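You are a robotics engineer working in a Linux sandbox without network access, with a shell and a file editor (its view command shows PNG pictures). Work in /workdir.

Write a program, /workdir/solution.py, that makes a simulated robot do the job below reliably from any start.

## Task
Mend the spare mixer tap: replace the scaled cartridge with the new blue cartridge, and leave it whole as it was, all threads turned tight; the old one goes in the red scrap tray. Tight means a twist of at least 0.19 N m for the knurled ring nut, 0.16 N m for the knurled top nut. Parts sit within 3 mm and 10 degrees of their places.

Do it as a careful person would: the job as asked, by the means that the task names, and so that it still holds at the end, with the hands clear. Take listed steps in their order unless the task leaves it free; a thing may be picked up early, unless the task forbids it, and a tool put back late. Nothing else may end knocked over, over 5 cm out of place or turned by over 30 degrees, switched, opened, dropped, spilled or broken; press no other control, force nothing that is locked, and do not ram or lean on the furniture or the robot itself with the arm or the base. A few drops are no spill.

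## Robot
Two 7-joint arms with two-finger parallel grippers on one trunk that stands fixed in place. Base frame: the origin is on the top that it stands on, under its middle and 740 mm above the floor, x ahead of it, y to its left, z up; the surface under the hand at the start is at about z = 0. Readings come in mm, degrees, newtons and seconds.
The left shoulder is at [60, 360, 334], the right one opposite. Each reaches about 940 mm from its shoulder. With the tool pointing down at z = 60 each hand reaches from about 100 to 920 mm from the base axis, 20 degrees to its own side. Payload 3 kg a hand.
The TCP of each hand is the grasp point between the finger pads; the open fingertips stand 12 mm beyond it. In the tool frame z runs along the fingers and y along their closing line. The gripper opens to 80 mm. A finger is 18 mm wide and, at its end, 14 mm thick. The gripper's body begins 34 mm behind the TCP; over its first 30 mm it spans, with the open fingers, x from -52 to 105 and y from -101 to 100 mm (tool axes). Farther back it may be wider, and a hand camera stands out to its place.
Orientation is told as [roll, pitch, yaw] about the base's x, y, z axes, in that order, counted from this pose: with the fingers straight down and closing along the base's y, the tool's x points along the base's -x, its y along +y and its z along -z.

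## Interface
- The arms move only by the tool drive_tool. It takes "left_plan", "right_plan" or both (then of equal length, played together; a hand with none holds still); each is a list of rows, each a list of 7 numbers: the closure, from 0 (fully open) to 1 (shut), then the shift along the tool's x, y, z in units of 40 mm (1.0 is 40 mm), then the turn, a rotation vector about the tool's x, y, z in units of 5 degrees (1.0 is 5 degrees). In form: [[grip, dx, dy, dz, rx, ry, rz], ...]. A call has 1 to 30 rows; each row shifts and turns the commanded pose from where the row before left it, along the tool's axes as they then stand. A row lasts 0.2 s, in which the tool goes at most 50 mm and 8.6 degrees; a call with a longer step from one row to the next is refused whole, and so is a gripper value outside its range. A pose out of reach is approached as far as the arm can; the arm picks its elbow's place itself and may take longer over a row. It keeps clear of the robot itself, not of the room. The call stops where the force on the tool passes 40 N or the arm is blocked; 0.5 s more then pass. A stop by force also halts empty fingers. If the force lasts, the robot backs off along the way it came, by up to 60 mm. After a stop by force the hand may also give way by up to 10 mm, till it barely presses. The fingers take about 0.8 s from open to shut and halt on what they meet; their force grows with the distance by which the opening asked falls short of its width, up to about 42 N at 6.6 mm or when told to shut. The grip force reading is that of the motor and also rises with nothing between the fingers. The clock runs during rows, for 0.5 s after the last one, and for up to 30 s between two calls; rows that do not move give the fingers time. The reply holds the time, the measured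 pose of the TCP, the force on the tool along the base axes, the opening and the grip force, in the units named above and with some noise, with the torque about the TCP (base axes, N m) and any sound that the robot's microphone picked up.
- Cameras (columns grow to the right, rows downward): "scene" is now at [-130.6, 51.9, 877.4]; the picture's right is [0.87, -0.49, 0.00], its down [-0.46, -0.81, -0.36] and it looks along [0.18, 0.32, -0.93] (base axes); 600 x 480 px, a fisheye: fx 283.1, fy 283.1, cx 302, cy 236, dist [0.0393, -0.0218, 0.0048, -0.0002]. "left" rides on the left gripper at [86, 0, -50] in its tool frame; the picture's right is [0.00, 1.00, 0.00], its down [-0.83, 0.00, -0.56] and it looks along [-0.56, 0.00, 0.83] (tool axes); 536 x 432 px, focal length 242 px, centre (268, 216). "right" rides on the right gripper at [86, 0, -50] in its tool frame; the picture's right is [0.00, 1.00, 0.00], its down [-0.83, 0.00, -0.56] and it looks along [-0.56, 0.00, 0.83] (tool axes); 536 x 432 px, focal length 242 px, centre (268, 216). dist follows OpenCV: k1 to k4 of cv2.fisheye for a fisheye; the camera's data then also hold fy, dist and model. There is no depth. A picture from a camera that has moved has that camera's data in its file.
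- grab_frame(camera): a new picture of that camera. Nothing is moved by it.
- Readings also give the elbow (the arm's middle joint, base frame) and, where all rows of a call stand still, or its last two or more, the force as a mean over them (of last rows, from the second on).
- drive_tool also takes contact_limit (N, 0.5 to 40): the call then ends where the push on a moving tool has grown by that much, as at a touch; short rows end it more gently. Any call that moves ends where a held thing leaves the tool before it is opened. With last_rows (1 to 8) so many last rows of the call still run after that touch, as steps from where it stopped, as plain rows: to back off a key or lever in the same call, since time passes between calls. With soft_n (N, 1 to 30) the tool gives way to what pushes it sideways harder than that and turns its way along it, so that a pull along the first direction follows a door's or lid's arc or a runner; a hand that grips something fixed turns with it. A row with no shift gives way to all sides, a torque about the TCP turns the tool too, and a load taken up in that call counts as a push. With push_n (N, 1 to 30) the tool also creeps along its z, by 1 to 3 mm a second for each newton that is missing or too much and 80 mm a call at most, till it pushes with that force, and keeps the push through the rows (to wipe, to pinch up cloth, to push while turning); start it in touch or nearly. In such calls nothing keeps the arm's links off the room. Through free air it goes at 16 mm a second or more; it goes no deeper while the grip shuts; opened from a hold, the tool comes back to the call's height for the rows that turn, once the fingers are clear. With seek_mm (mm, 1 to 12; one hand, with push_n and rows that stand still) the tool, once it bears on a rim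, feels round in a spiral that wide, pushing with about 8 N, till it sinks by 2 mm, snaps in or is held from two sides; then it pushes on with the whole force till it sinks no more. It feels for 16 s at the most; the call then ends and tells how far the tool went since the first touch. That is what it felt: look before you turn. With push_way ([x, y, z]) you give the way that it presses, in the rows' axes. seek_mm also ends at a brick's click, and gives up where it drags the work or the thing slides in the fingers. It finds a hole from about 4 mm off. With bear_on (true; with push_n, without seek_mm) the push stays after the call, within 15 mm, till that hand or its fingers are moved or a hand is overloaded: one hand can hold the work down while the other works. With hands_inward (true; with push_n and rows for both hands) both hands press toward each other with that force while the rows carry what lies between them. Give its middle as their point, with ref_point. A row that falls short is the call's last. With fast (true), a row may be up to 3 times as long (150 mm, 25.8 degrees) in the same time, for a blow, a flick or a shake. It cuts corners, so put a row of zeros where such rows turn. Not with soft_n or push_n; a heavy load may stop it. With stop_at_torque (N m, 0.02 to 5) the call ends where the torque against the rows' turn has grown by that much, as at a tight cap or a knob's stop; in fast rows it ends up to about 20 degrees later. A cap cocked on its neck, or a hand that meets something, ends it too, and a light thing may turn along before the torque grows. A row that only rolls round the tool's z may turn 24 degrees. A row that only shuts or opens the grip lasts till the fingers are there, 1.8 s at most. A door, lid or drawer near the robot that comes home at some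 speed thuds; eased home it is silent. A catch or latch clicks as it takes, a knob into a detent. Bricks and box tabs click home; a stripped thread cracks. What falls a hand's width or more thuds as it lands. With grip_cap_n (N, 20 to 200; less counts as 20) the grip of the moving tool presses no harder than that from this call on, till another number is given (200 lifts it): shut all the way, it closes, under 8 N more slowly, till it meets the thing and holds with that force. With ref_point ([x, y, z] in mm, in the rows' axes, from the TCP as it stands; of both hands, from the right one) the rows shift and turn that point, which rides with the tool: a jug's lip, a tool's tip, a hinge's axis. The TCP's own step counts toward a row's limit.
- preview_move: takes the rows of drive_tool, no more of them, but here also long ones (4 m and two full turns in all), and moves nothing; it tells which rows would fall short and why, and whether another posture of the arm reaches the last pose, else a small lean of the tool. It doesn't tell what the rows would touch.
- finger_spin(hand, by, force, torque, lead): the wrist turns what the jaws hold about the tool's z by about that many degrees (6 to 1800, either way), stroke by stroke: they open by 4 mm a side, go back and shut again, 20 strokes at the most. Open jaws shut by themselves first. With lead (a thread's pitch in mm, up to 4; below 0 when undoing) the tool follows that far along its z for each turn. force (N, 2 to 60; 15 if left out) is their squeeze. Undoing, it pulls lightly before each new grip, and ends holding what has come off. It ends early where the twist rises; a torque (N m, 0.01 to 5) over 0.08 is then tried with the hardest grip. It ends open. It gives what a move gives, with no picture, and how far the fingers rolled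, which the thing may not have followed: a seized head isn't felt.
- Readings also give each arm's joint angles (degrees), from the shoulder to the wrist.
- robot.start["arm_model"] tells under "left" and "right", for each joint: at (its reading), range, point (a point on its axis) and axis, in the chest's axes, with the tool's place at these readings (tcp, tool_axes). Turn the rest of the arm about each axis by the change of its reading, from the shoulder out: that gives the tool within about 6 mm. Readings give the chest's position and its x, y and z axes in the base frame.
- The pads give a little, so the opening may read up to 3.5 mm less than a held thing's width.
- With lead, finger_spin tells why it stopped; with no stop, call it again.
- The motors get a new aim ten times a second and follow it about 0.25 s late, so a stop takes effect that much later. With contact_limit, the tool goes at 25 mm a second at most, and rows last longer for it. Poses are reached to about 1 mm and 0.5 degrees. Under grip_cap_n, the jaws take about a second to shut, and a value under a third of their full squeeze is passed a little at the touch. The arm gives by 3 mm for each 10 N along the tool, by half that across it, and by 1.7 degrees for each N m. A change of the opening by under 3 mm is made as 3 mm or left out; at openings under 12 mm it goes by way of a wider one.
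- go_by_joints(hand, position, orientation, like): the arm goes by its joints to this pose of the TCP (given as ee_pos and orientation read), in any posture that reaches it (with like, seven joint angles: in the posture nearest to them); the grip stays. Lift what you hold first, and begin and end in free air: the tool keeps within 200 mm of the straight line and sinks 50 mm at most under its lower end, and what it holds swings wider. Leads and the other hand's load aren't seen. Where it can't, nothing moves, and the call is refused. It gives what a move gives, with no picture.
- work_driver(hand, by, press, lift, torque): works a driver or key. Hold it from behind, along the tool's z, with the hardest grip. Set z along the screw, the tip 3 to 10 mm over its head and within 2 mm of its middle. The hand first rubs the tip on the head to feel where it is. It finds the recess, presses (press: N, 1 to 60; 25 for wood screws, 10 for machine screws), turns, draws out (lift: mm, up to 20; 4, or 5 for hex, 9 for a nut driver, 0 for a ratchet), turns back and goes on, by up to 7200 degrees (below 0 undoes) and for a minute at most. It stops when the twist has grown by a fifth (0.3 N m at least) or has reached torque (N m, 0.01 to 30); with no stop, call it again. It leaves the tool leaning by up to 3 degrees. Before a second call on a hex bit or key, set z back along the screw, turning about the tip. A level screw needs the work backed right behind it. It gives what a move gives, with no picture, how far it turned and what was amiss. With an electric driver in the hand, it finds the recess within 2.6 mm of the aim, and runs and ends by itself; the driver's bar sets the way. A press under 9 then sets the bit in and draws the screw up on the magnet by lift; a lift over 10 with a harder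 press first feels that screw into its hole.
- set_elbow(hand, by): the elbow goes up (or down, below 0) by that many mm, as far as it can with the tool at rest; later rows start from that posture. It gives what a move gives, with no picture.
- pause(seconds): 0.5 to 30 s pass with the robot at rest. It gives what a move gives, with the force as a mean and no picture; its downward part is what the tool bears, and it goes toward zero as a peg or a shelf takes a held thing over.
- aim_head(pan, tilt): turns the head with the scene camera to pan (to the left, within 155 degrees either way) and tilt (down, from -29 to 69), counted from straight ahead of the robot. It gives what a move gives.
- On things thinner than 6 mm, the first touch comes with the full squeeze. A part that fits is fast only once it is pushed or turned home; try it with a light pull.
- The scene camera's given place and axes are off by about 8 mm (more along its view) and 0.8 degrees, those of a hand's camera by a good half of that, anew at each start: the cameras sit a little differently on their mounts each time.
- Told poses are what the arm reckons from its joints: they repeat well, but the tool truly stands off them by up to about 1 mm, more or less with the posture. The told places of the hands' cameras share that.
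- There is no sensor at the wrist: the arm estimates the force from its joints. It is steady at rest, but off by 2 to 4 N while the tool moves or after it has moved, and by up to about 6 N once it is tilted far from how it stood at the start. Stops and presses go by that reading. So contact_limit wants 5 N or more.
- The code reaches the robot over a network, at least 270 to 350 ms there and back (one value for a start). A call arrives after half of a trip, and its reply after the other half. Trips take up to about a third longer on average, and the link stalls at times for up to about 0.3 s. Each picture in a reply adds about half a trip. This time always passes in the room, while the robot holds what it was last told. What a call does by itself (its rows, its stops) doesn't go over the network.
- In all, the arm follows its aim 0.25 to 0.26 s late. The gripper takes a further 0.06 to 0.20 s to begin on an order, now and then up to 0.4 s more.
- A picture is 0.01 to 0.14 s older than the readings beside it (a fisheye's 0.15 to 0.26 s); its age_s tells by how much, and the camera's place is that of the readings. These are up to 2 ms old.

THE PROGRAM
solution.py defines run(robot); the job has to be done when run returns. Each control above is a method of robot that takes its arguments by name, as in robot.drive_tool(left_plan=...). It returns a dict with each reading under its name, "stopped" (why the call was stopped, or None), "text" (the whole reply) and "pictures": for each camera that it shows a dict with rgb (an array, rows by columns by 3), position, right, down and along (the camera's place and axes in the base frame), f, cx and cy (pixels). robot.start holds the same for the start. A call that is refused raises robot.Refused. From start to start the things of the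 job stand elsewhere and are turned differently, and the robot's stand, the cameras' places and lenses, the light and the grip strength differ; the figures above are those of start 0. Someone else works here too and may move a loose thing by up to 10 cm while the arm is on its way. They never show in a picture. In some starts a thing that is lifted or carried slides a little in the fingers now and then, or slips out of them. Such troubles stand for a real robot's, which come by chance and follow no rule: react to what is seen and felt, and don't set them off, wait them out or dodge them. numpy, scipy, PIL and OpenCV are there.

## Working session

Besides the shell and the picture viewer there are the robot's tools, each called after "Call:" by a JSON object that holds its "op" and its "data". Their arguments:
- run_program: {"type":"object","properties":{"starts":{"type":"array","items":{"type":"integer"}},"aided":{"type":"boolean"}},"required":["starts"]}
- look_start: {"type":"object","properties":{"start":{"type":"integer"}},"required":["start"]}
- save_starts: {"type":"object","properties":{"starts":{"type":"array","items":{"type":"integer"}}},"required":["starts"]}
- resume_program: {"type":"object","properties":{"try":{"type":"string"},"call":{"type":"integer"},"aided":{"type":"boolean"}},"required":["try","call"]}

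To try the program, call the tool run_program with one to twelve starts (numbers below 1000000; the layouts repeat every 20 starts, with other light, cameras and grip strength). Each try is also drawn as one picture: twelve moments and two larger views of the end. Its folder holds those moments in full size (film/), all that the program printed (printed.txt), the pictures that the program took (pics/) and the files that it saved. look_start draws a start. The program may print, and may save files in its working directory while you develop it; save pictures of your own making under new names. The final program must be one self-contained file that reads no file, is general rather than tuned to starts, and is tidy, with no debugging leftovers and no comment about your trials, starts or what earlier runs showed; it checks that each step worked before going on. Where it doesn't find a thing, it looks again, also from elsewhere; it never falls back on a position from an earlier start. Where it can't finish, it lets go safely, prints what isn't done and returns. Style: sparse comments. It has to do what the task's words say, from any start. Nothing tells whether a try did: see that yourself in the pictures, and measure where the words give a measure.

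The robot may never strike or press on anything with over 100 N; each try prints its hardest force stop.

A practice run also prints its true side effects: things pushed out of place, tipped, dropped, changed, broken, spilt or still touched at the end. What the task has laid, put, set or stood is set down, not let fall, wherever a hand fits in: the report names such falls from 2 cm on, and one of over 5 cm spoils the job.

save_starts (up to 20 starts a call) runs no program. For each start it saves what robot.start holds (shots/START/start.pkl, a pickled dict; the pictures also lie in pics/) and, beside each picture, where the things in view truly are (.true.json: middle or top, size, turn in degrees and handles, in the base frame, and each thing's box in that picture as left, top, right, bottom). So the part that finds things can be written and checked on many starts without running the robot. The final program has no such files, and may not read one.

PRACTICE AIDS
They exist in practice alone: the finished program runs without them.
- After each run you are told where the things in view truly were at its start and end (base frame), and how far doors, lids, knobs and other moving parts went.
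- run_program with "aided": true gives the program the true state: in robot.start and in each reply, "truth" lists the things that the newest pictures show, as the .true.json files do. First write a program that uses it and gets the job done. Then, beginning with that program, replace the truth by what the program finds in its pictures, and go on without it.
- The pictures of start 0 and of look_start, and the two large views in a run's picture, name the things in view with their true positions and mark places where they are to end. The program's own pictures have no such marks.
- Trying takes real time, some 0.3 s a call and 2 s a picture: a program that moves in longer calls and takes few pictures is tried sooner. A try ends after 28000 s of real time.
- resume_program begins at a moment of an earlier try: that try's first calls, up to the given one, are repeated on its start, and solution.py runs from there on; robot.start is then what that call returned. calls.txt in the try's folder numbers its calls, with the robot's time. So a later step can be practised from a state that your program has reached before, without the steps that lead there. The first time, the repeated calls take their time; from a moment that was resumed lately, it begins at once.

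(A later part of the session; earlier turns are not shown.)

```bash
cd /workdir; sed -n 1,480p src/p6_job.py
```

```text
class Workplace:
    """The two arms and what is known of the bench: looking round, and travelling over it."""

    PARKED = [-140, 15, 0, 110, 0, 55, 0]

    def __init__(self, robot):
        self.robot = robot
        self.left, self.right = self.arms = [Arm(robot, "left"), Arm(robot, "right")]
        self.left.pair = self.right.pair = self.arms
        self.worker, self.bumps = self.right, 0
        self.bench = Bench()
        self.nut = Part("top nut", [(12, 0), (11.6, 12.6)], 15, 3.3, 14, 23.3, 143, 137.4, 133, 0)
        self.lever = Part("lever", [(18.5, 0), (18.6, 14.3), (17.3, 16.3)], 16.3, 5, 14.5, 37.4, 143, 117, 117, 16,
                          [np.r_[BAR, BAR - Z * 6]])
        self.dome = Part("dome", [(25.7, 0), (25, 20.3), (13.8, 27)], 27, 24, 22, 50.5, 107, 90.3, 89, 30)
        self.ring = Part("ring nut", [(23.2, 0), (23, 15), (13.3, 15.3)], 15, 20, 14.5, 45.7, 104, 97, 92, 37)
        self.old, self.new = cartridge("old cartridge"), cartridge("new cartridge")

    def station(self, arm, azimuth, radius=430, z=400):
        """Two pictures, side by side, from high over the bench."""
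        arm.swing(at(arm.shoulder + heading(azimuth) * radius, z), azimuth, 25, 380)
        first = arm.look()
        arm.move(arm.aim_p + arm.aim_R[:, 1] * 35)
        return first, arm.look()

    def park_left(self):
        self.left.swing(at(self.left.shoulder + heading(125) * 520, 380), 125, 0, 330)
        self.left.take_posture(self.PARKED)

    def use(self, arm):
        """Bring this arm out, with the other one out of its way."""
        left, right = self.arms
        if arm is left and self.worker is right:
            self.straighten(right)
            right.move(at(right.aim_p, max(right.aim_p[2], 240)))
            right.swing(at(right.shoulder + heading(45) * 560, 380), 45, 0, 380)
            right.take_posture(right.posture(at(right.shoulder + heading(20) * 470, 400), 20))
            left.take_posture(left.posture(at(left.shoulder + heading(125) * 520, 380), 125))
        elif arm is right and self.worker is left:
            self.park_left()
        self.worker = arm
        return arm

    def seek(self, views, find, name):
        """What find makes of the views; till it finds its thing, more are taken from elsewhere."""
        left, right = self.arms
        for arm, azimuth, radius in ((right, 52, 540), (right, 25, 540), (left, 20, 380), (left, -25, 380), (left, 55, 380)):
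            found = find()
            if found is not None:
                return found
            pair = self.station(self.use(arm), azimuth, radius, 380)
            views.append(pair[0])
        raise Failed(f"the {name} was not found")

    def survey(self):
        """Find the tap, the tray and the new cartridge, and map all else that stands on the bench."""
        left, right = self.arms
        pairs = [self.station(right, 10)] + [self.station(left, azimuth) for azimuth in (-40, 0, 35, 70)]
        self.park_left()
        pairs += [self.station(right, azimuth) for azimuth in (38, 66)]
        views = [first for first, _ in pairs]
        for arm in self.arms:
            calibrate(arm, views)

        def tap():
            rough, score = spot(views, "wood", 15, 58, 35, at([330, 100], 0), 300)
            note("wood", score)
            if score < 0.1:
                return None
            azimuth = bearing(rough - self.use(right).shoulder)
            right.swing(at(right.shoulder + heading(55) * 500, 300), azimuth - 85, 0, 300)
            for twist in (-175, -90, 0, 88):
                right.swing(at(rough, 230), azimuth - twist, 0, 230)
                views.append(right.look())
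            pose = find_tap(views[-4:], rough)
            return None if pose is None else refine(self.arms, views, pose)

        def tray():
            rough, score = spot(views, "red", 10, 55, 35)
            pose, share = locate(views, TRAY, "red", [np.r_[rough, yaw] for yaw in (0, 45, 90, 135)], [10, 10, 0, 30], (10, 6, 3, 2))
            note("red", score, share)
            return pose if score > 0.25 and share > 0.12 else None

        def new():
            rough, score = spot(views, "blue", 25, 17, 22)
            note("blue", score)
            return locate(views, CARTRIDGE_TOP, "blue", [np.r_[rough, 0]], [8, 8, 0, 0], (6, 4, 2))[0] if score > 0.25 else None

        self.tap = self.seek(views, tap, "tap")
        self.axis, self.spout = at(self.tap, 0), self.tap[3]
        self.azimuth = bearing(self.axis - right.shoulder)
        self.tray, self.new.pose = self.seek(views, tray, "tray"), self.seek(views, new, "new cartridge")
        for view in views:
            self.bench.carve(view)
        for pair in pairs:
            self.bench.measure(*pair)
        for name, pieces, pose in (("tap", TAP, self.tap), ("tray", TRAY_SHELL, self.tray), (self.new.name, self.new.pieces, self.new.pose)):
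            self.bench.put(name, placed(pieces, pose))
        self.bench.conclude([arm.shoulder for arm in self.arms])
        self.chart_tap(self.nut)

    def chart_tap(self, top):
        """Map the tap with all its parts up to this one."""
        pieces = [drum(26, 0, 148), box(0, 100, -14, 14, 0, 130)] if top in (self.nut, self.lever) else [drum(26, 0, 143)]
        self.bench.put("spindle", placed(pieces, self.tap) if top else [])

    def floor(self, places):
        """The height of the board or the tray's floor at these places, else that of the bench."""
        board, tray = (self.bench.footprint(*placed(pieces, pose)) for pieces, pose in ((BOARD, self.tap), (TRAY, self.tray)))
        return np.maximum(17.0 * board, 4.0 * tray)[self.bench.cells(places)]

    def lack(self, arm, poses, margin):
        """How much higher the hand and its load must go to pass through these poses."""
        points = hand_points(arm.opening)
        if arm.load:
            points = np.r_[points, arm.load.carried()]
        points = np.concatenate([points @ R.T + p for p, R in poses])
        forearm = np.concatenate([arm.forearm(p, R) for p, R in poses])
        return max(0.0, 15 - self.bench.room(points, margin), 15 - self.bench.headroom(forearm), 85 - points[:, 2].min())

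    def straighten(self, arm):
        """Bring an elbow that has strayed sideways back over the arm's line."""
        elbow = arm.chain(arm.q)[3][3] - arm.shoulder
        if abs(np.cross(heading(bearing(arm.p - arm.shoulder)), elbow)[2]) < 50 or arm.cramped(arm.p):
            return
        for _ in range(4):
            goal = arm.posture(arm.aim_p, arm.yaw, arm.lean, 0.1)
            if goal is None:
                return
            lack = self.lack(arm, [arm.chain(q)[:2] for q in np.linspace(arm.q, goal, 15)], 25)
            if not lack:
                try:
                    return arm.take_posture(goal)
                except self.robot.Refused:
                    lack = 40
            arm.move(arm.aim_p + Z * min(lack + 20, 120))

    def course(self, arm, p, yaw, lean, variant=0):
        """Poses that lead to a goal over all that stands on the bench and clear of the robot, or None.

        A cramped arm that finds no way backs out first."""
        if arm.posture(p, yaw, lean, 0.25) is None:
            return None
        along, first = arm.route(p, yaw, lean), arm.route(p, yaw, lean, 0)
        routes = sorted([along, first], key=len) + [arm.route(p, yaw, lean, share) for share in (1, 0.5)]
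        for poses in routes[variant:] + routes[:variant]:
            need = ndimage.maximum_filter1d([pose[0][2] + self.lack(arm, [pose], 20) for pose in poses], 3)
            heights = np.minimum(np.maximum.accumulate(need), np.maximum.accumulate(need[::-1])[::-1])
            poses = [(at(place, z), R) for (place, R), z in zip(poses, heights)] + [(p, tool(yaw, lean))]
            if arm.can(poses):
                return poses
        if arm.cramped(arm.p) and self.make_room(arm):
            self.straighten(arm)
            return self.course(arm, p, yaw, lean, variant)
        return None

    def reaches(self, arm, p, yaw, lean=0.0):
        return arm.posture(p, yaw, lean) is not None and self.course(arm, p, yaw, lean) is not None

    def arrives(self, arm, p, yaw, lean, attempts=2):
        """Travel to a pose; false where the arm did not get there."""
        if gap(arm.aim_p, p) < 3 and abs(wrap(arm.yaw - yaw)) + abs(arm.lean - lean) < 3 and arm.move(p, yaw, lean):
            return True
        for attempt in range(attempts):
            self.straighten(arm)
            poses = self.course(arm, p, yaw, lean, attempt)
            if poses and arm.follow(poses[:-1]):
                self.straighten(arm)
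                if arm.follow(poses[-1:]):
                    return True
            note("go", str(poses is None), _extra(arm.reply)[:150])
            if poses is None:
                self.make_room(arm)
                continue
            self.bumps += bool(arm.reply["stopped"])
            arm.retrace(poses)
            if self.bumps > 8:
                raise Failed("the arm keeps being stopped on its way")
        return False

    def go(self, arm, p, yaw, lean=0.0):
        if not self.arrives(arm, p, yaw, lean, 4):
            raise Failed("the arm did not get where it was sent")

    def make_room(self, arm):
        """Go up and toward the middle of the arm's reach, as far as the robot's own body allows."""
        middle = arm.shoulder + heading(45 if arm is self.right else 0) * 520
        for rise, way in ((30, 80), (0, 80), (0, 30), (40, 0)):
            p = arm.aim_p + Z * rise + unit(at(middle - arm.p, 0)) * way
            poses = [(at(place, p[2] + self.lack(arm, [(p, arm.aim_R)], 20)), arm.aim_R) for place in (arm.aim_p, p)]
            if arm.can(poses):
                return arm.follow(poses)

    def views_of(self, place, count=2, aside=0.0, levels=((150, 0), (200, 0), (170, 35), (240, 35), (300, 20))):
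        """Pictures of a place from straight above it, or so far aside, each with the hand turned another way."""
        arm = self.worker
        if not arm.load:
            arm = self.use(self.right if gap(place, self.right.shoulder) < 790 else self.left)
            arm.open(80)
        views, used = [], []
        azimuth = bearing(place[:3] - arm.shoulder)
        poses = [(z, arm.lean if arm.load else lean, azimuth - twist) for z, lean in levels for twist in (0, -90, 80, -45, 40, -170, -130)]
        poses = [(at(place[:3] - tool(yaw, lean) @ (View.PLACE - X * aside), z), yaw, lean) for z, lean, yaw in poses]
        for p, yaw, lean in sorted(poses, key=lambda pose: arm.cramped(pose[0]) > 40):
            if len(views) < count and all(abs(wrap(yaw - other)) > 35 for other in used):
                if not self.lack(arm, [(p, tool(yaw, lean))], 10) and self.reaches(arm, p, yaw, lean) and self.arrives(arm, p, yaw, lean):
                    views.append(arm.look())
                    used.append(yaw)
        return views


class Handler(Workplace):
    """Finding loose parts, picking them up and standing them down."""

    ROOMY, NARROW = (20, 15, 10, 5), (0, -5, -10)

    def mark(self, part, pose):
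        part.pose = pose
        self.bench.put(part.name, [] if pose is None else placed(part.pieces, pose))

    def sightings(self, views, part, reach):
        """Poses within reach of its last one in which the views may show a part as it lies now, each with its score."""
        near, yaws = part.pose, np.arange(0, 360, 10) if part.pitch == 90 else part.pose[3:]
        grid, scores = likeness(views, part.flats, near, reach, yaws)
        taken = self.bench.under(grid, part.width * 0.3, part.name) > self.floor(grid) + 3
        foreign = ndimage.minimum_filter(self.bench.seen, 5)[self.bench.cells(grid)] > 0
        score, found = scores.max(0) - 0.3 * taken - foreign, []
        peaks = np.argwhere(score == ndimage.maximum_filter(score, 15))
        for i, j in sorted(peaks, key=lambda peak: -score[tuple(peak)])[:4]:
            start = np.r_[grid[i, j], self.floor(grid[i, j]), yaws[scores[:, i, j].argmax()]]
            pose, share = locate(views, part.outline, None, [start], [3, 3, 0, 6 * (part.pitch == 90)], (6, 4, 2))
            top = placed([drum(10, 30, 33) - X * 30 * (part.pitch == 90)], pose)[0]
            blue = max(view.sample(colour(view, "blue"), view.project(top)).mean() for view in views)
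            if (blue > 0.3) == (part is self.new):
                found.append((share + score[i, j], pose, part.pitch))
        return found

    def spy(self, views, part, reach=125, any_way=False):
        """The pose of a part within reach of where it was last, or None; with any_way it may have tipped over."""
        was, found = part.pitch, []
        for pitch in part.pitches if any_way else [was]:
            part.lie(pitch)
            faint = 0.25 * (part is self.ring and pitch == 180)
            found += [(score + faint + 0.15 * (gap(pose, part.pose) < 6) * (not any_way), pose, pitch)
                      for score, pose, pitch in self.sightings(views, part, reach)]
        found.sort(key=lambda entry: -entry[0])
        note("spy", part, views, found)
        if not found or found[0][0] < 0.65:
            return part.lie(was)
        _, pose, pitch = found[0]
        part.lie(pitch)
        if part is self.lever:
            pose[3], share = bar_angle(views, pose, range(0, 360, 5))
            note("bar", part, views, pose, share)
        elif pitch == 90 and part.height < 50:
            pose[3] = part.pose[3] + wrap(pose[3] - part.pose[3], 180)
        return pose

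    def search(self, part):
        """Find a part from above: where it was last, and then round about and however it may lie; gives the views."""
        views, last = [], part.pose
        for shift in [None] * (not part.fallen) + [[0, 0], [0, 130], [0, -130], [120, 0], [-120, 0]]:
            if shift is None:
                close = self.views_of(last)
                pose = self.spy(close, part) if close else None
            else:
                part.fallen, part.pose = True, last
                views += self.views_of(last[:3] + at(shift, 0), 1, 0, ((230, 30), (280, 20), (230, 0)))
                pose = self.spy(views, part, 180 + 60 * any(shift), True) if views else None
            if pose is not None and (part.fallen or gap(pose, last) > 30):
                self.mark(part, pose)
                close = self.views_of(pose, 2, 45 * part.fallen)
                views += close
                pose = self.spy(close or views, part, 25, part.fallen)
                if pose is not None and part.fallen and not part.pitch:
                    part.pose, close = pose, self.views_of(pose) or views
                    pose = self.spy(close, part, 10)
            if pose is not None:
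                if part is self.new and not part.pitch:
                    pose[3] = lug_angle(close or views, pose)
                    note("lug", part, close, pose, 0)
                if part.fallen or gap(pose, last) > 4:
                    part.grasp, part.hidden = None, False
                part.sure, part.fallen = True, False
                self.mark(part, pose)
                return close or views
        raise Failed(f"the {part.name} was not found")

    def grasps(self, arm, p, part, yaws, leans=(0,), margins=ROOMY):
        """The yaws and leans in which the open hand has room at p, the roomiest and most upright first."""
        points, options = hand_points(part.width + 16), []
        azimuth = bearing(p - arm.shoulder)
        for lean in leans:
            for yaw in yaws:
                if any(other is arm and abs(wrap(yaw - tried)) < 25 for other, tried in part.shunned):
                    continue
                hand = points @ tool(yaw, lean).T + p
                margin = next((m for m in margins if self.bench.room(hand, m, part.name) > (5 if m > 0 else 1)), None)
                if margin is None or self.bench.headroom(arm.forearm(p, tool(yaw, lean))) <= 5:
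                    continue
                if arm.posture(p, yaw, lean) is not None and arm.posture(p + Z * 60, yaw, lean, 0.5) is not None:
                    options.append((margin - 0.5 * abs(lean) - 0.02 * abs(wrap(yaw - azimuth)), yaw, lean))
        return sorted(options, reverse=True)

    def goals(self, arm, part, turn, lean):
        """Poses of the tool, turned and leant so against a part, that put it where it belongs; the best first."""
        if part is self.old:
            spots = sorted(([x, y, 0] for x in (-26, -13, 0, 13, 26) for y in (-16, 0, 16)), key=np.linalg.norm)
            points = part.carried()
            for margin in (20, 10, 5):
                for p in spots @ rot(Z * self.tray[3]).T + at(self.tray, 4 + part.grip):
                    yaws = [yaw for yaw in self.tray[3] + np.arange(0, 360, 22.5)
                            if self.bench.under(points @ tool(yaw, lean).T + p, 5, part.name).max() <= 4]
                    for _, yaw, _ in self.grasps(arm, p, part, yaws, [lean], [margin])[:6]:
                        yield p, yaw
            return
        p = at(self.axis, part.rest + part.grip)
        yaws = {self.lever: [self.spout + turn], self.nut: [], self.ring: []}.get(part, [self.spout + 90 + turn])
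        if part is not self.lever:
            yaws += [bearing(p - arm.shoulder) - twist for twist in (92, 2, -45, 45, -90, 135, -135, 180)]
        for yaw in yaws:
            if arm.posture(p, yaw, lean) is not None:
                yield p, yaw

    def choose_grasp(self, part, margins=ROOMY):
        """The arm, yaw and lean with which a part can be taken and brought where it belongs, or None."""
        p, facing = part.pose[:3] + Z * part.grip, part.pose[3]
        turns = np.arange(0, 360, 7.5)
        if part is self.lever or part.pitch:
            turns = turns[np.abs(wrap(turns, 180)) <= 40 * (not part.pitch)]
        for arm in (self.right, self.left):
            options = self.grasps(arm, p, part, facing + turns, (0, 15, -15, 30, -30, 42, -42), margins)
            if part is self.new:
                keyed = lambda yaw, lean: arm.posture(at(self.axis, 120), self.spout + 90 + yaw - facing, lean) is not None
                options = sorted(((worth + 7 * keyed(yaw, lean), yaw, lean) for worth, yaw, lean in options), reverse=True)
            if part.grasp and part.grasp[0] is arm:
                options = self.grasps(arm, p, part, [part.grasp[1]], [part.grasp[2]], (5, 0)) + options
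            goals = {}
            for _, yaw, lean in options[:80]:
                key = (lean, yaw if part is self.lever or part.pitch else 0)
                if key not in goals:
                    part.held(yaw - facing, lean)
                    goals[key] = next(self.goals(arm, part, yaw - facing, lean), None)
                if goals[key] and self.reaches(self.use(arm), p, yaw, lean):
                    return arm, yaw, lean
        return None

    def shut(self, arm, part, force=200):
        arm.drive(arm.jaws(0), grip_cap_n=force)
        return abs(arm.opening - part.width) < 2.5

    def hold(self, arm, part, pose):
        """Note that the arm holds the part that stood in this pose."""
        part.offset, part.turn = arm.R.T @ (pose[:3] - arm.p) * [1, 0, 1], arm.R.T @ rot(Z * pose[3])
        arm.load, part.hang, part.raised, part.shunned = part, arm.p[2] - pose[2], 0.0, []
        part.sure = part.fallen = part.hidden = False
        self.mark(part, None)
        note("hold", part, arm)

    def seize(self, arm, part, yaw, lean):
        """Come down on a part, take hold and lift it a little; false where it was not there to be held."""
        tips = 12 * np.cos(np.radians(lean)) + 9 * np.sin(np.radians(abs(lean)))
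        p, above = part.pose[:3] + Z * max(part.grip, tips + 2), arm.aim_p
        if arm.feel(p + Z * 3, 5, 9):
            part.shunned.append((arm, yaw))
        else:
            arm.settle(p, yaw, lean)
            if self.shut(arm, part):
                self.hold(arm, part, part.pose)
                if arm.feel(p + Z * 25, 5, 25):
                    arm.open(part.width + 14)
                    raise Failed(f"the {part.name} is stuck")
                return True
            arm.open(min(arm.opening + 20, 80) if arm.opening > part.width else part.width + 16)
        arm.move(above)
        return False

    def pick(self, arm, part, yaw, lean):
        """Go over a part, see that it is still there, and take it; false where it is not."""
        self.use(arm).open(part.width + 16)
        if not self.arrives(arm, part.pose[:3] + Z * (part.grip + 60), yaw, lean):
            part.shunned.append((arm, yaw))
            return False
        seen = self.spy([arm.look()], part)
        if seen is not None:
            off, turned = gap(seen, part.pose), abs(wrap(seen[3] - part.pose[3]))
            if off > 6 or part is not self.nut and not part.pitch and (off > 2 or turned > 4 or not part.grasp):
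                self.mark(part, seen)
            there = off < 6 and turned < 8
        else:
            # The hand's own view may be blocked: trust a part that was found unmoved after the last such miss.
            there, part.hidden = part.hidden, True
        if there and self.seize(arm, part, yaw, lean):
            return True
        part.sure = False
        return False

    def draw_out(self, part, margins):
        """Move a hemmed-in cartridge to a free place, holding it high up by its spindle; false where there is no way."""
        usual = part.grip, part.width
        for hold in ((62, 9.5), (73, 6)) if part in (self.old, self.new) and not part.pitch else ():
            try:
                part.grip, part.width = hold
                choice = self.choose_grasp(part, margins)
                if choice is None:
                    continue
                arm, _, lean = choice
                part.grip, part.width = usual
                part.held(0, lean)
                p, yaw = self.parking(arm, part, lean)
                part.grip, part.width = hold
                note("draw_out", part.name, hold, margins, p)
                if self.pick(arm, part, *choice[1:]):
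                    self.places[part] = at(p, part.grip), yaw
                    self.lay_aside(arm, part)
                part.sure, part.grasp = False, None
                return True
            finally:
                part.grip, part.width = usual
        return False

    def slides(self, part):
        """Ways to slide a part by its top to a more open place, the best first: arm, start, yaw, lean and shift."""
        bench, hand = self.bench, hand_points(0)
        body, points = placed([part.pieces[0], part.points], part.pose)
        top = at(body.mean(0), body[:, 2].max())
        low, tall = (ndimage.distance_transform_edt(bench.heights(1, part.name) <= z) * bench.CELL for z in (0, 45))
        openness = np.minimum(low - part.width / 2 - 45, 0) + np.minimum(tall - 120, 0)
        ways = np.array([heading(angle) * length for angle in range(0, 360, 15) for length in (25, 50, 80, 110)])
        gains = openness[bench.cells(top + ways)] - openness[bench.cells(top)] - 0.15 * np.linalg.norm(ways, axis=1)
        rim = [top + heading(angle) * part.width * 0.42 for angle in range(0, 360, 45)]
        for margin in (15, 5, 0):
            starts = [(spot - tool(yaw, lean) @ [-9 * np.sign(lean), 0, 12], yaw, lean) for lean in (0, 15, -15, 30, -30, 45)
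                      for spot in {0: [top] + rim, 90: [top], 180: rim}[part.pitch] for yaw in range(0, 360, 15)]
            starts = [(p, yaw, lean) for p, yaw, lean in starts if bench.room(hand @ tool(yaw, lean).T + p, margin, part.name) > 4]
            for way in ways[np.argsort(-gains)[:(gains > 3).sum()]]:
                steps = np.linspace(0 * way, way, 14)[:, None]
                overlaps = (bench.under(points + steps, 1, part.name) > part.pose[2] + 4).sum(1)
                if overlaps[-1] or overlaps.max() > overlaps[0]:
                    continue
                for arm, (p, yaw, lean) in product((self.right, self.left), starts):
                    R = tool(yaw, lean)
                    if bench.room(hand @ R.T + p + steps, margin, part.name).min() > 4:
                        if all(bench.headroom(arm.forearm(end, R)) > 5 and arm.posture(end, yaw, lean) is not None for end in (p, p + way)):
                            yield arm, p, yaw, lean, way

    def slide(self, part):
        """Slide a hemmed-in part toward the open under the shut fingertips; true where it has moved."""
        if part.height > 50 and not part.pitch:
            return False
        for arm, p, yaw, lean, way in islice(self.slides(part), 0, 200, 5):
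            if self.reaches(self.use(arm), p, yaw, lean) and self.arrives(arm, p + Z * 50, yaw, lean):
                break
        else:
            return False
        before = part.pose
        arm.open(0)
        if not arm.feel(p + Z * 6, 5, 9) and arm.feel(p - Z * 8, 1.2, 7):
            arm.move(arm.aim_p - Z * 2.5)
            note("slide", part.name, part.pitch, arm.side, p, yaw, lean, way, arm.p[2] - p[2], arm.force)
            arm.feel(arm.aim_p + way, 5, 20)
            note("slid", arm.p - p, arm.force)
        arm.move(arm.aim_p + Z * 50)
        part.fallen, part.pose = True, before + np.r_[at(arm.p - p, 0), 0] / 2
        self.search(part)
        note("moved", part.pose - before)
        return gap(part.pose, before) > 8

    def ready(self, part):
        """Find a part, stand it up and bring it into the open as far as needed; gives the arm, yaw and lean to take it with."""
        for _ in range(12):
            if not part.sure or part is self.nut:
                self.search(part)
            for margins in (self.ROOMY, self.NARROW):
                if part.pitch and part is not self.old:
                    handled = self.stand_up(part, margins)
                else:
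                    choice = self.choose_grasp(part, margins)
```

```bash
cd /workdir; sed -n 481,1001p src/p6_job.py
```

```text
                    note("choice", part.name, margins, str(choice and choice[1:]))
                    if choice:
                        return choice
                    handled = self.draw_out(part, margins)
                if handled or margins is self.ROOMY and self.slide(part):
                    break
            else:
                break
        raise Failed(f"the {part.name} lies where it cannot be taken")

    def take(self, part):
        """Pick a part up from the bench, upright; gives the arm that holds it."""
        for _ in range(8):
            arm, yaw, lean = self.ready(part)
            if self.pick(arm, part, yaw, lean):
                return arm
        raise Failed(f"the {part.name} could not be picked up")

    def free_place(self, arm, part, leans=(0.0,)):
        """The tool's pose that puts a part on a free place near the tap, with room for the hand in these leans, or None."""
        bench, fingers = self.bench, hand_points(part.width + 16)
        touch, low = (-(points @ tool(0, leans[0]).T)[:, 2].min() for points in (part.carried(), fingers))
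        if low > touch + 10:
            return None
        free = bench.heights(part.width / 2 + 5, part.name)[::2, ::2] == 0
        places = np.c_[bench.xy[::2, ::2][free], np.full(free.sum(), max(touch, low + 1.5))]
        cost, reach, left = (np.linalg.norm((places - point)[:, :2], axis=1) for point in (self.axis, arm.shoulder, self.left.shoulder))
        cost += 9 * np.maximum((430 if arm is self.right else 300) - reach, 0) + 9 * np.maximum(reach - 730, 0)
        cost += 3 * np.maximum(215 - left, 0) + arm.cramped(places) ** 2 / 13
        cost[places[:, 0] > 570] = np.inf
        order = np.argsort(cost)[:1200]
        places, cost = places[order], cost[order]
        yaws = np.arange(0, 360, 15)
        costs = np.full((len(yaws), len(places)), np.inf)
        for row, yaw in zip(costs, yaws):
            turns = [tool(yaw, lean) for lean in leans]
            hand = places[:, None] + np.concatenate([fingers @ R.T for R in turns])
            foot = places[:, None] + part.carried() @ turns[0].T
            clear = np.min([bench.headroom(arm.forearm(places, R)) for R in turns], axis=0) > 20
            for margin in (8, 15, 25):
                bare = bench.under(foot, min(margin + 4, 18), part.name).max(1) == 0
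                fits = clear & bare & (bench.room(hand, margin, part.name) > 5)
                row[fits] = cost[fits] - 3 * margin
        for _ in range(400):
            row, column = np.unravel_index(costs.argmin(), costs.shape)
            if not np.isfinite(costs[row, column]):
                break
            p, yaw = places[column], yaws[row]
            if all(arm.posture(p, yaw, lean) is not None for lean in leans):
                poses = self.course(arm, p, yaw, leans[0])
                if poses and (len(leans) == 1 or arm.can(poses[::4] + [(p, tool(yaw, lean)) for lean in leans])):
                    return p, yaw
            costs[np.ix_(np.abs(wrap(yaws - yaw)) < 20, np.linalg.norm(places - p, axis=1) < 22)] = np.inf
        return None

    def parking(self, arm, part, lean):
        place = self.free_place(arm, part, [lean])
        if place is None:
            raise Failed(f"there is no room for the {part.name}")
        return place

    def share_out(self):
        """Choose a place on the bench for each part that comes off, the largest first."""
        self.bench.put("scrap", placed([drum(20, 0, 78)], self.tray))
        self.places = {}
        for part in (self.lever, self.dome, self.ring, self.nut):
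            p, yaw = self.places[part] = self.parking(self.right, part, 0)
            fingers = box(-10, 10, -part.width / 2 - 22, part.width / 2 + 22, 0, 1)
            self.bench.put(f"place of {part.name}", placed(part.pieces + [fingers], np.r_[at(p, 0), yaw]))
        self.bench.put("scrap", [])

    def touch_down(self, arm, part, p):
        """Lower the held part till it stands at p; false where something else was in the way."""
        above = arm.aim_p
        note("carry", part, arm)
        if arm.feel(p + Z * (16 if part is self.lever else 10), 5, 9) or not arm.feel(p - Z * 7, 1.5):
            arm.move(above)
            return False
        note("down", part, arm, p)
        self.mark(part, np.r_[at(arm.p + arm.R @ part.offset, self.floor(p)), bearing(arm.R @ part.turn[:, 0])])
        return True

    def set_down(self, arm, part, p, yaw):
        if not self.touch_down(arm, part, p):
            return False
        arm.open(part.width + 14)
        part.grasp = (arm, yaw, arm.lean)
        arm.move(p + Z * 60)
        seen = self.spy([arm.look()], part, 15)
        part.sure = seen is not None and gap(seen, part.pose) < 6
        return True

    def lay_aside(self, arm, part):
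        self.bench.put(f"place of {part.name}", [])
        for attempt in range(3):
            p, yaw = self.places.pop(part, (None, None))
            if p is None or self.bench.under(p, part.width / 2 + 4) > 0 or not self.grasps(arm, p, part, [yaw], [arm.lean]):
                p, yaw = self.parking(arm, part, arm.lean)
            if self.arrives(arm, p + Z * 60, yaw, arm.lean) and self.set_down(arm, part, p, yaw):
                return part.sure or self.search(part)
            self.bench.put(f"in the way of {part.name} {attempt}", [drum(40, 0, 80) + at(p, 0)])
        raise Failed(f"the {part.name} could not be set down")

    def tipping_plans(self, part, margins):
        """Ways to tip a part: the arm, its first grasp, where it takes it again leant (or None), and where it sets it down."""
        p, facing = part.pose[:3] + Z * part.grip, part.pose[3]
        least = 50 if part.pitch == 90 and part.height < 50 else 74 if part.width < 30 else 84
        for arm in (self.right, self.left):
            for angle in [angle for angle in (88, 76, 64, 52) if angle >= least]:
                for first, sense in ((-32, 1), (45, -1), (-20, 1), (30, -1), (0, 1), (15, -1)):
                    turn, last = 180 * (sense > 0), first + sense * angle
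                    yaws = [facing + turn] if part.pitch == 90 else range(0, 360, 20)
                    options = self.grasps(arm, p, part, yaws, [first], margins)[:4]
                    options += self.grasps(arm, p, part, yaws, (0, 15, -15, 30, -30), margins)[:8]
                    grasp = next((option[1:] for option in options if self.reaches(self.use(arm), p, *option[1:])), None)
                    part.held(turn, first)
                    end = grasp and self.free_place(arm, part, [last, 0])
                    if end:
                        part.held(turn, grasp[1])
                        between = None if grasp[1] == first else self.free_place(arm, part, [grasp[1], first])
                        if between or grasp[1] == first:
                            yield arm, turn, grasp, between and (*between, first), (*end, last)

    def stand_up(self, part, margins):
        """Try to tip a fallen part a quarter turn toward upright; false where there is no way."""
        plan = next(self.tipping_plans(part, margins), None)
        if plan:
            self.tip(part, *plan)
        return plan is not None

    def tip(self, part, arm, turn, grasp, between, end):
        """Take a part with the hand leant one way, and set it down with the hand leant the other."""
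        note("plan", part.name, part.pitch, arm.side, str((turn, grasp, between, end)))
        if part.pitch == 180:
            part.pose[3] = grasp[0] - turn
        if not self.pick(arm, part, *grasp):
            return
        if between:
            p, yaw, lean = between
            self.go(arm, p + Z * 60, yaw, arm.lean)
            if not self.touch_down(arm, part, p):
                return self.lay_aside(arm, part)
            arm.open(part.width + 8)
            arm.move(p + Z * 4)
            arm.move(p + Z * 4, yaw, lean)
            part.sure = False
            if not self.seize(arm, part, yaw, lean):
                return
        p, yaw, lean = end
        self.go(arm, p + Z * 60, yaw, lean)
        if not arm.feel(p + Z * 8, 5, 9):
            arm.feel(p - Z, 1.2)
        note("tumble", arm.p[2] - p[2], arm.force)
        middle = arm.p + arm.R @ (part.offset + part.turn @ part.middle)
        arm.open(part.width + 14)
        arm.move(p + Z * 80)
        part.lie(part.pitch - 90)
        part.fallen = True
        self.mark(part, np.r_[at(middle, 0), yaw - turn])


class Mender(Handler):
    """The work at the tap. A hand's twist is its turn from the line of its arm; it grows as a nut is tightened."""

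    STROKE, TIGHT_END, LOOSE_END = 264.0, 92.0, -172.0

    def over_tap(self, opening, twist=None, height=175):
        arm = self.use(self.right)
        if gap(arm.aim_p, self.axis) > 5 or abs(arm.lean) > 1:
            self.go(arm, at(self.axis, height), self.azimuth - (self.TIGHT_END if twist is None else twist))
        else:
            arm.move(at(self.axis, max(height, arm.aim_p[2])))
        arm.drive(arm.jaws(opening) + (arm.roll(twist - self.twist()) if twist is not None else []))
        return arm

    def twist(self):
        return wrap(self.azimuth - self.right.yaw + 40) - 40

    def standing(self, part, press=7):
        """How high above its seat the fingertips feel a part on the tap, or None where it is not there."""
        arm = self.over_tap(part.probe, height=200 if part in (self.old, self.new) else 175)
        home = part.seat + part.height + 12 + self.level
        if not arm.feel(at(self.axis, home + 6), 5, 9):
            arm.feel(at(self.axis, home - 4), 1.2, 7)
        if arm.p[2] < home - 2.5:
            arm.move(at(self.axis, 175))
            return None
        if press > 7:
            arm.feel(at(self.axis, home - 14), 1.5, press)
            note("press", part, arm)
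        part.raised = arm.p[2] - home
        note("standing", part.name, part.raised)
        arm.move(at(self.axis, max(175, arm.p[2] + 15)))
        return part.raised

    def feel_tap(self):
        """Find the tap's axis by gripping the top nut from two sides, and its height by touching it."""
        nut, self.level = self.nut, 0.0
        arm = self.over_tap(nut.width + 14, self.TIGHT_END - 90)
        for twist in (self.TIGHT_END - 90, self.TIGHT_END):
            arm.move(at(self.axis, 160))
            arm.move(arm.aim_p, self.azimuth - twist)
            arm.settle(at(self.axis, nut.seat + nut.grip + 0.5), self.azimuth - twist)
            if not self.shut(arm, nut):
                raise Failed("the top nut was missed")
            arm.drive(arm.still(4))
            across = arm.R[:, 1] * [1, 1, 0]
            self.axis = self.axis + across * (across @ (arm.p - self.axis))
            arm.open(nut.width + 14)
        self.level = self.standing(nut) or 0.0
        note("axis", self.axis - self.tap[:3])

    def regrip(self, part, z, twist, force=200):
        """Let go of a part on the tap, turn the hand to this twist and take hold again."""
        arm = self.right
        rows = arm.jaws(part.width + 12) + arm.rows([(at(self.axis, z), tool(arm.yaw))]) + arm.roll(twist - self.twist())
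        arm.settle(at(self.axis, z), self.azimuth - twist, 0, rows)
        if not self.shut(arm, part, force):
            raise Failed(f"the {part.name} was missed")

    def unscrew(self, part, strokes):
        """Undo a nut; from so many strokes on, try with a light pull whether it has come off."""
        pitch, z = (1.0, 147.3) if part is self.nut else (1.5, 110.8)
        advance = pitch * self.STROKE / 360
        arm = self.over_tap(part.width + 12, self.TIGHT_END)
        for stroke in range(1, 12):
            self.regrip(part, z, self.TIGHT_END)
            arm.drive(arm.roll(-self.STROKE, -advance) + arm.still(2))
            if stroke >= strokes:
                before = arm.p[2]
                arm.drive(arm.rows([(arm.aim_p + Z * 3, arm.aim_R)]) + arm.still(3))
                if arm.p[2] - before > 2.0 and not arm.feel(arm.aim_p + Z * 14, 4, 10):
                    return self.hold(arm, part, np.r_[arm.p - Z * part.grip, 0])
            z = min(z + advance, part.rest + part.grip) if part is self.nut else z
        raise Failed(f"the {part.name} does not come off")

    def lever_angle(self):
        """The bearing of the lever, seen from straight above the tap."""
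        self.over_tap(80)
        views = self.views_of(self.axis, 3 if self.lever.fallen else 2, 0, ((235, 0), (280, 0)))
        angles = self.spout + (np.arange(0, 360, 4) if self.lever.fallen else np.arange(-12, 13, 3))
        angle, share = bar_angle(views, at(self.axis, self.lever.seat + self.lever.raised - 2), angles)
        note("bar", self.lever, None, np.r_[0, 0, 0, angle], share)
        return angle if share > 0.3 else self.spout

    def lift_off(self, part):
        """Take hold of a part that lies loose or is pushed onto the tap, and draw it up."""
        arm, yaw, lean = self.use(self.right), self.azimuth - self.TIGHT_END, 0
        facing = self.spout + 90 if part is not self.lever else self.lever_angle() if part.fallen else self.spout
        self.mark(part, np.r_[at(self.axis, part.seat + part.raised), facing])
        if part is self.lever:
            yaw = next(yaw for yaw in facing + np.array([0, 180]) if arm.posture(at(self.axis, 150), yaw) is not None)
        elif part is not self.dome:
            self.chart_tap(None)
            arm, yaw, lean = self.choose_grasp(part) or (arm, yaw, lean)
        self.go(self.use(arm), at(self.axis, 175 + part.raised), yaw, lean)
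        arm.open(part.width + 14)
        if not self.seize(arm, part, yaw, lean):
            raise Failed(f"the {part.name} was missed")

    def clear_tap(self, arm, part):
        self.chart_tap({self.nut: self.lever, self.lever: self.dome, self.dome: self.ring, self.ring: self.new}.get(part))
        arm.move(at(arm.aim_p, part.grip + (118 if part in (self.old, self.new) else 158)))
        if arm is self.right and abs(arm.lean) < 1 and self.twist() < -100:
            arm.drive(arm.roll(-40 - self.twist()))

    def fell_on_tap(self, part):
        """After a drop: true where the part is on the tap, else it is looked for."""
        note("dropped", part, self.worker)
        self.worker.move(at(self.worker.aim_p, max(self.worker.aim_p[2], 120)))
        if not part.pitch and gap(part.pose, self.axis) < 130 and self.standing(part) is not None:
            self.chart_tap(part)
            return True
        self.search(part)
        return False

    def remove(self, part, strokes=0):
        """Take a part off the tap and stand it on the bench."""
        for _ in range(4):
            try:
                if part in (self.nut, self.ring):
                    self.unscrew(part, strokes)
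                else:
                    self.lift_off(part)
                self.clear_tap(self.worker, part)
                return self.lay_aside(self.worker, part)
            except Dropped:
                strokes = 1
                if not self.fell_on_tap(part):
                    return
        raise Failed(f"the {part.name} keeps slipping")

    def find_tray(self, views):
        """Correct the tray's pose by new pictures; true where it has stayed in its place."""
        rough, score = spot(views, "red", 10, 55, 35, self.tray, 130)
        starts = [self.tray] + [np.r_[rough, yaw] for yaw in (0, 45, 90, 135)]
        pose, share = locate(views, TRAY, "red", starts, [10, 10, 0, 30], (10, 6, 3, 2))
        note("tray", views, pose, self.tray, score, share)
        stayed = gap(pose, self.tray) < 10
        if share > 0.15:
            self.tray = pose
            self.bench.put("tray", placed(TRAY_SHELL, pose))
        return stayed and share > 0.15

    def bin_old(self, arm):
        old = self.old
        for _ in range(4):
            for p, yaw in islice(self.goals(arm, old, 0, arm.lean), 80):
                if self.reaches(arm, p, yaw, arm.lean) and self.arrives(arm, p + Z * 80, yaw, arm.lean):
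                    break
            else:
                self.lay_aside(arm, old)
                arm = self.take(old)
                continue
            if self.find_tray([arm.look()]) and self.set_down(arm, old, p, yaw):
                return
            self.find_tray(self.views_of(self.tray))
        raise Failed("the old cartridge could not be put in the tray")

    def binned(self):
        return self.old.pose is not None and self.floor(self.old.pose[:3]) == 4

    def scrap(self, inside=True):
        """Draw the old cartridge out, or take it from where it lies, and set it down in the tray."""
        for _ in range(4):
            try:
                if inside:
                    self.lift_off(self.old)
                    self.clear_tap(self.worker, self.old)
                else:
                    self.take(self.old)
                return self.bin_old(self.worker)
            except Dropped:
                inside = self.fell_on_tap(self.old)
            except Failed:
                if self.binned():
                    return
                raise
        raise Failed("the old cartridge keeps slipping")

    def check_tray(self):
        """See that the old cartridge is still in the tray."""
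        self.find_tray(self.search(self.old))
        if not self.binned():
            self.scrap(False)

    def lower(self, arm, part):
        """Lower the held part till it touches; gives how high above its rest it is then."""
        arm.feel(at(arm.aim_p, part.rest + part.hang - 3.5), 2, 7)
        note("lower", part, arm)
        return arm.p[2] - part.hang - part.rest

    def fit_on(self, arm, part):
        """Put the held part on the tap and let go; false, with the part still held, where it does not go on."""
        turn, lean = arm.yaw - bearing(arm.aim_R @ part.turn[:, 0]), arm.lean
        for p, yaw in self.goals(arm, part, turn, lean):
            above = at(self.axis, 113 if part is self.new else 155) - tool(yaw, lean) @ part.offset
            if self.reaches(arm, p, yaw, lean) and self.arrives(arm, above + Z * 3, yaw, lean):
                break
        else:
            return False
        arm.settle(above, yaw, lean)
        note("carry", part, arm)
        height = self.lower(arm, part)
        for _ in range(3):
            if height < 2 or part is self.new and height < 22:
                break
            arm.push(arm.still(2), 8, seek_mm=5)
            note("seek", part, arm)
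            arm.move(arm.aim_p + Z)
            height, before = self.lower(arm, part), height
            if before - height < 1.5:
                break
        for twiddle in (4, -4, 8, -8) if part is self.lever else ():
            if 9 < height < 22:
                arm.move(arm.aim_p + Z * 2, yaw + twiddle)
                height = self.lower(arm, part)
        too_high = height > (9 if part is self.lever else part.entry - part.rest - 3)
        if too_high and not arm.feel(arm.aim_p + Z * 8, 2, 12):
            arm.move(above + Z * 3)
            return False
        part.pose = np.r_[at(self.axis, part.rest + height), arm.yaw - turn]
        arm.open(part.width + 12)
        arm.move(at(arm.aim_p, 175))
        return True

    def seat_cartridge(self):
        """Turn the cartridge, where its lug lies on the tap's rim, till it drops into the slot."""
        new = self.new
        for attempt in range(4):
            height = self.standing(new)
            if height is None or height < 3:
                return height is not None
            new.pose = np.r_[at(self.axis, new.seat + height), new.pose[3]]
            if attempt:
                new.pose[3] = lug_angle(self.views_of(self.axis), new.pose)
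            turn = wrap(self.spout + 90 - new.pose[3])
            arm = self.over_tap(new.width + 12, turn / 2 - 40)
            self.regrip(new, new.pose[2] + new.grip, turn / 2 - 40)
            for twiddle in (0, 11, -11, 22, -22, 33, -33):
                arm.move(at(self.axis, new.pose[2] + new.grip + 2.5))
                arm.drive(arm.roll(twiddle - turn / 2 - 40 - self.twist()))
                if self.lower(arm, new) < 5:
                    break
            arm.open(new.width + 12)
        return False

    def resists(self, twist):
        """Turn on slowly, three times; true where the nut stops the hand with this twist more often than not."""
        arm = self.right
        stops = [not arm.drive(arm.roll(33, 0, 3), stop_at_torque=twist) for _ in range(3)]
        note("torque", str(stops), self.twist())
        return sum(stops) >= 2

    def screw(self, part):
        """Run a nut down briskly, then slowly till it proves tight in two grips running."""
        pitch, strokes, angle, lowest, force, need = (1.0, 5, 264, 147.3, 200, 0.16) if part is self.nut else (1.5, 4, 240, 111.8, 28, 0.19)
        arm, z, proofs = self.over_tap(part.width + 12), part.rest + part.grip, 0
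        for stroke in range(strokes):
            self.regrip(part, z, self.LOOSE_END, force)
            if stroke == 0:
                arm.move(arm.aim_p - Z * 1.5)
            arm.drive(arm.roll(angle, pitch * angle / 360) + arm.still(2))
            z = max(z - pitch * angle / 360, lowest)
        for _ in range(7):
            self.regrip(part, lowest, self.LOOSE_END, force)
            watch = {"stop_at_torque": 0.35} if part is self.ring else {}
            arm.drive(arm.roll(160, 0.3 * pitch, 6 if watch else 10), **watch)
            proofs = proofs + 1 if self.resists(need + 0.08) else 0
            if proofs == 2:
                break
        arm.open(part.width + 12)
        return proofs == 2

    def make_fast(self, part):
        """Bring a part that lies on the tap home, and feel whether it is."""
        if part is self.new:
            return self.seat_cartridge()
        if part in (self.nut, self.ring) and not self.screw(part):
            return False
        height = self.standing(part, 28 if part is self.dome else 7)
        return height is not None and height < 2 and not (part is self.lever and part.fallen)

    def centre_lever(self):
        """Turn the lever, which the tightening drags along within its play, back over the spout."""
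        lever, arm = self.lever, self.right
        for _ in range(2):
            off = wrap(self.lever_angle() - self.spout)
            if abs(off) < 1.7:
                return
            yaw = next(yaw for yaw in self.spout + np.array([0, 180]) if arm.posture(at(self.axis, 150), yaw) is not None)
            self.go(arm, at(self.axis, 175), yaw)
            arm.open(lever.width + 14)
            arm.settle(at(self.axis, lever.seat + lever.grip + 1), yaw)
            if self.shut(arm, lever, 20):
                arm.drive(arm.roll(off, 0, 0.7) + arm.still(2), stop_at_torque=0.4)
            arm.open(lever.width + 14)

    def rescue(self):
        """See to the parts that have been dropped, while the tap is low and leaves most room."""
        for part in (self.ring, self.dome, self.lever, self.nut):
            if part.grasp is None:
                with suppress(Dropped):
                    self.ready(part)

    def install(self, part):
        for _ in range(5):
            try:
                arm = self.take(part)
                if not self.fit_on(arm, part):
                    self.lay_aside(arm, part)
                    continue
            except Dropped:
                if not self.fell_on_tap(part):
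                    continue
            self.chart_tap(part)
            if self.make_fast(part):
                part.fallen = False
                return self.mark(part, None)
            self.remove(part, 1)
        raise Failed(f"the {part.name} did not go on")

    def steps(self):
        yield "finding the things of the job", self.survey
        yield "choosing places for the parts", self.share_out
        yield "feeling the tap", self.feel_tap
        for part, strokes in ((self.nut, 5), (self.lever, 0), (self.dome, 0), (self.ring, 4)):
            yield f"taking off the {part.name}", partial(self.remove, part, strokes)
        yield "putting the old cartridge in the tray", self.scrap
        yield "standing dropped parts up", self.rescue
        for part in (self.new, self.ring, self.dome, self.lever, self.nut):
            yield f"fitting the {part.name}", partial(self.install, part)
        yield "setting the lever straight", self.centre_lever
        yield "checking the tray", self.check_tray

    def withdraw(self):
        """Set down what is still held, and lift the open hand clear."""
        arm = self.worker
        if arm.load:
            with suppress(Failed, self.robot.Refused):
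                self.lay_aside(arm, arm.load)
        with suppress(Failed, self.robot.Refused):
            if arm.load:
                arm.feel(at(arm.aim_p, 5), 3, 7)
        with suppress(Failed, self.robot.Refused):
            arm.open(min(arm.opening + 12, 80))
            arm.move(at(arm.aim_p, max(arm.aim_p[2], 220)))


def run(robot):
    mender = Mender(robot)
    steps = list(mender.steps())
    try:
        while steps:
            steps[0][1]()
            steps.pop(0)
        print("The tap is mended.")
    except (Failed, robot.Refused) as trouble:
        print(f"Stopped: {trouble}. Not done:", "; ".join(name for name, _ in steps))
    finally:
        mender.withdraw()
```

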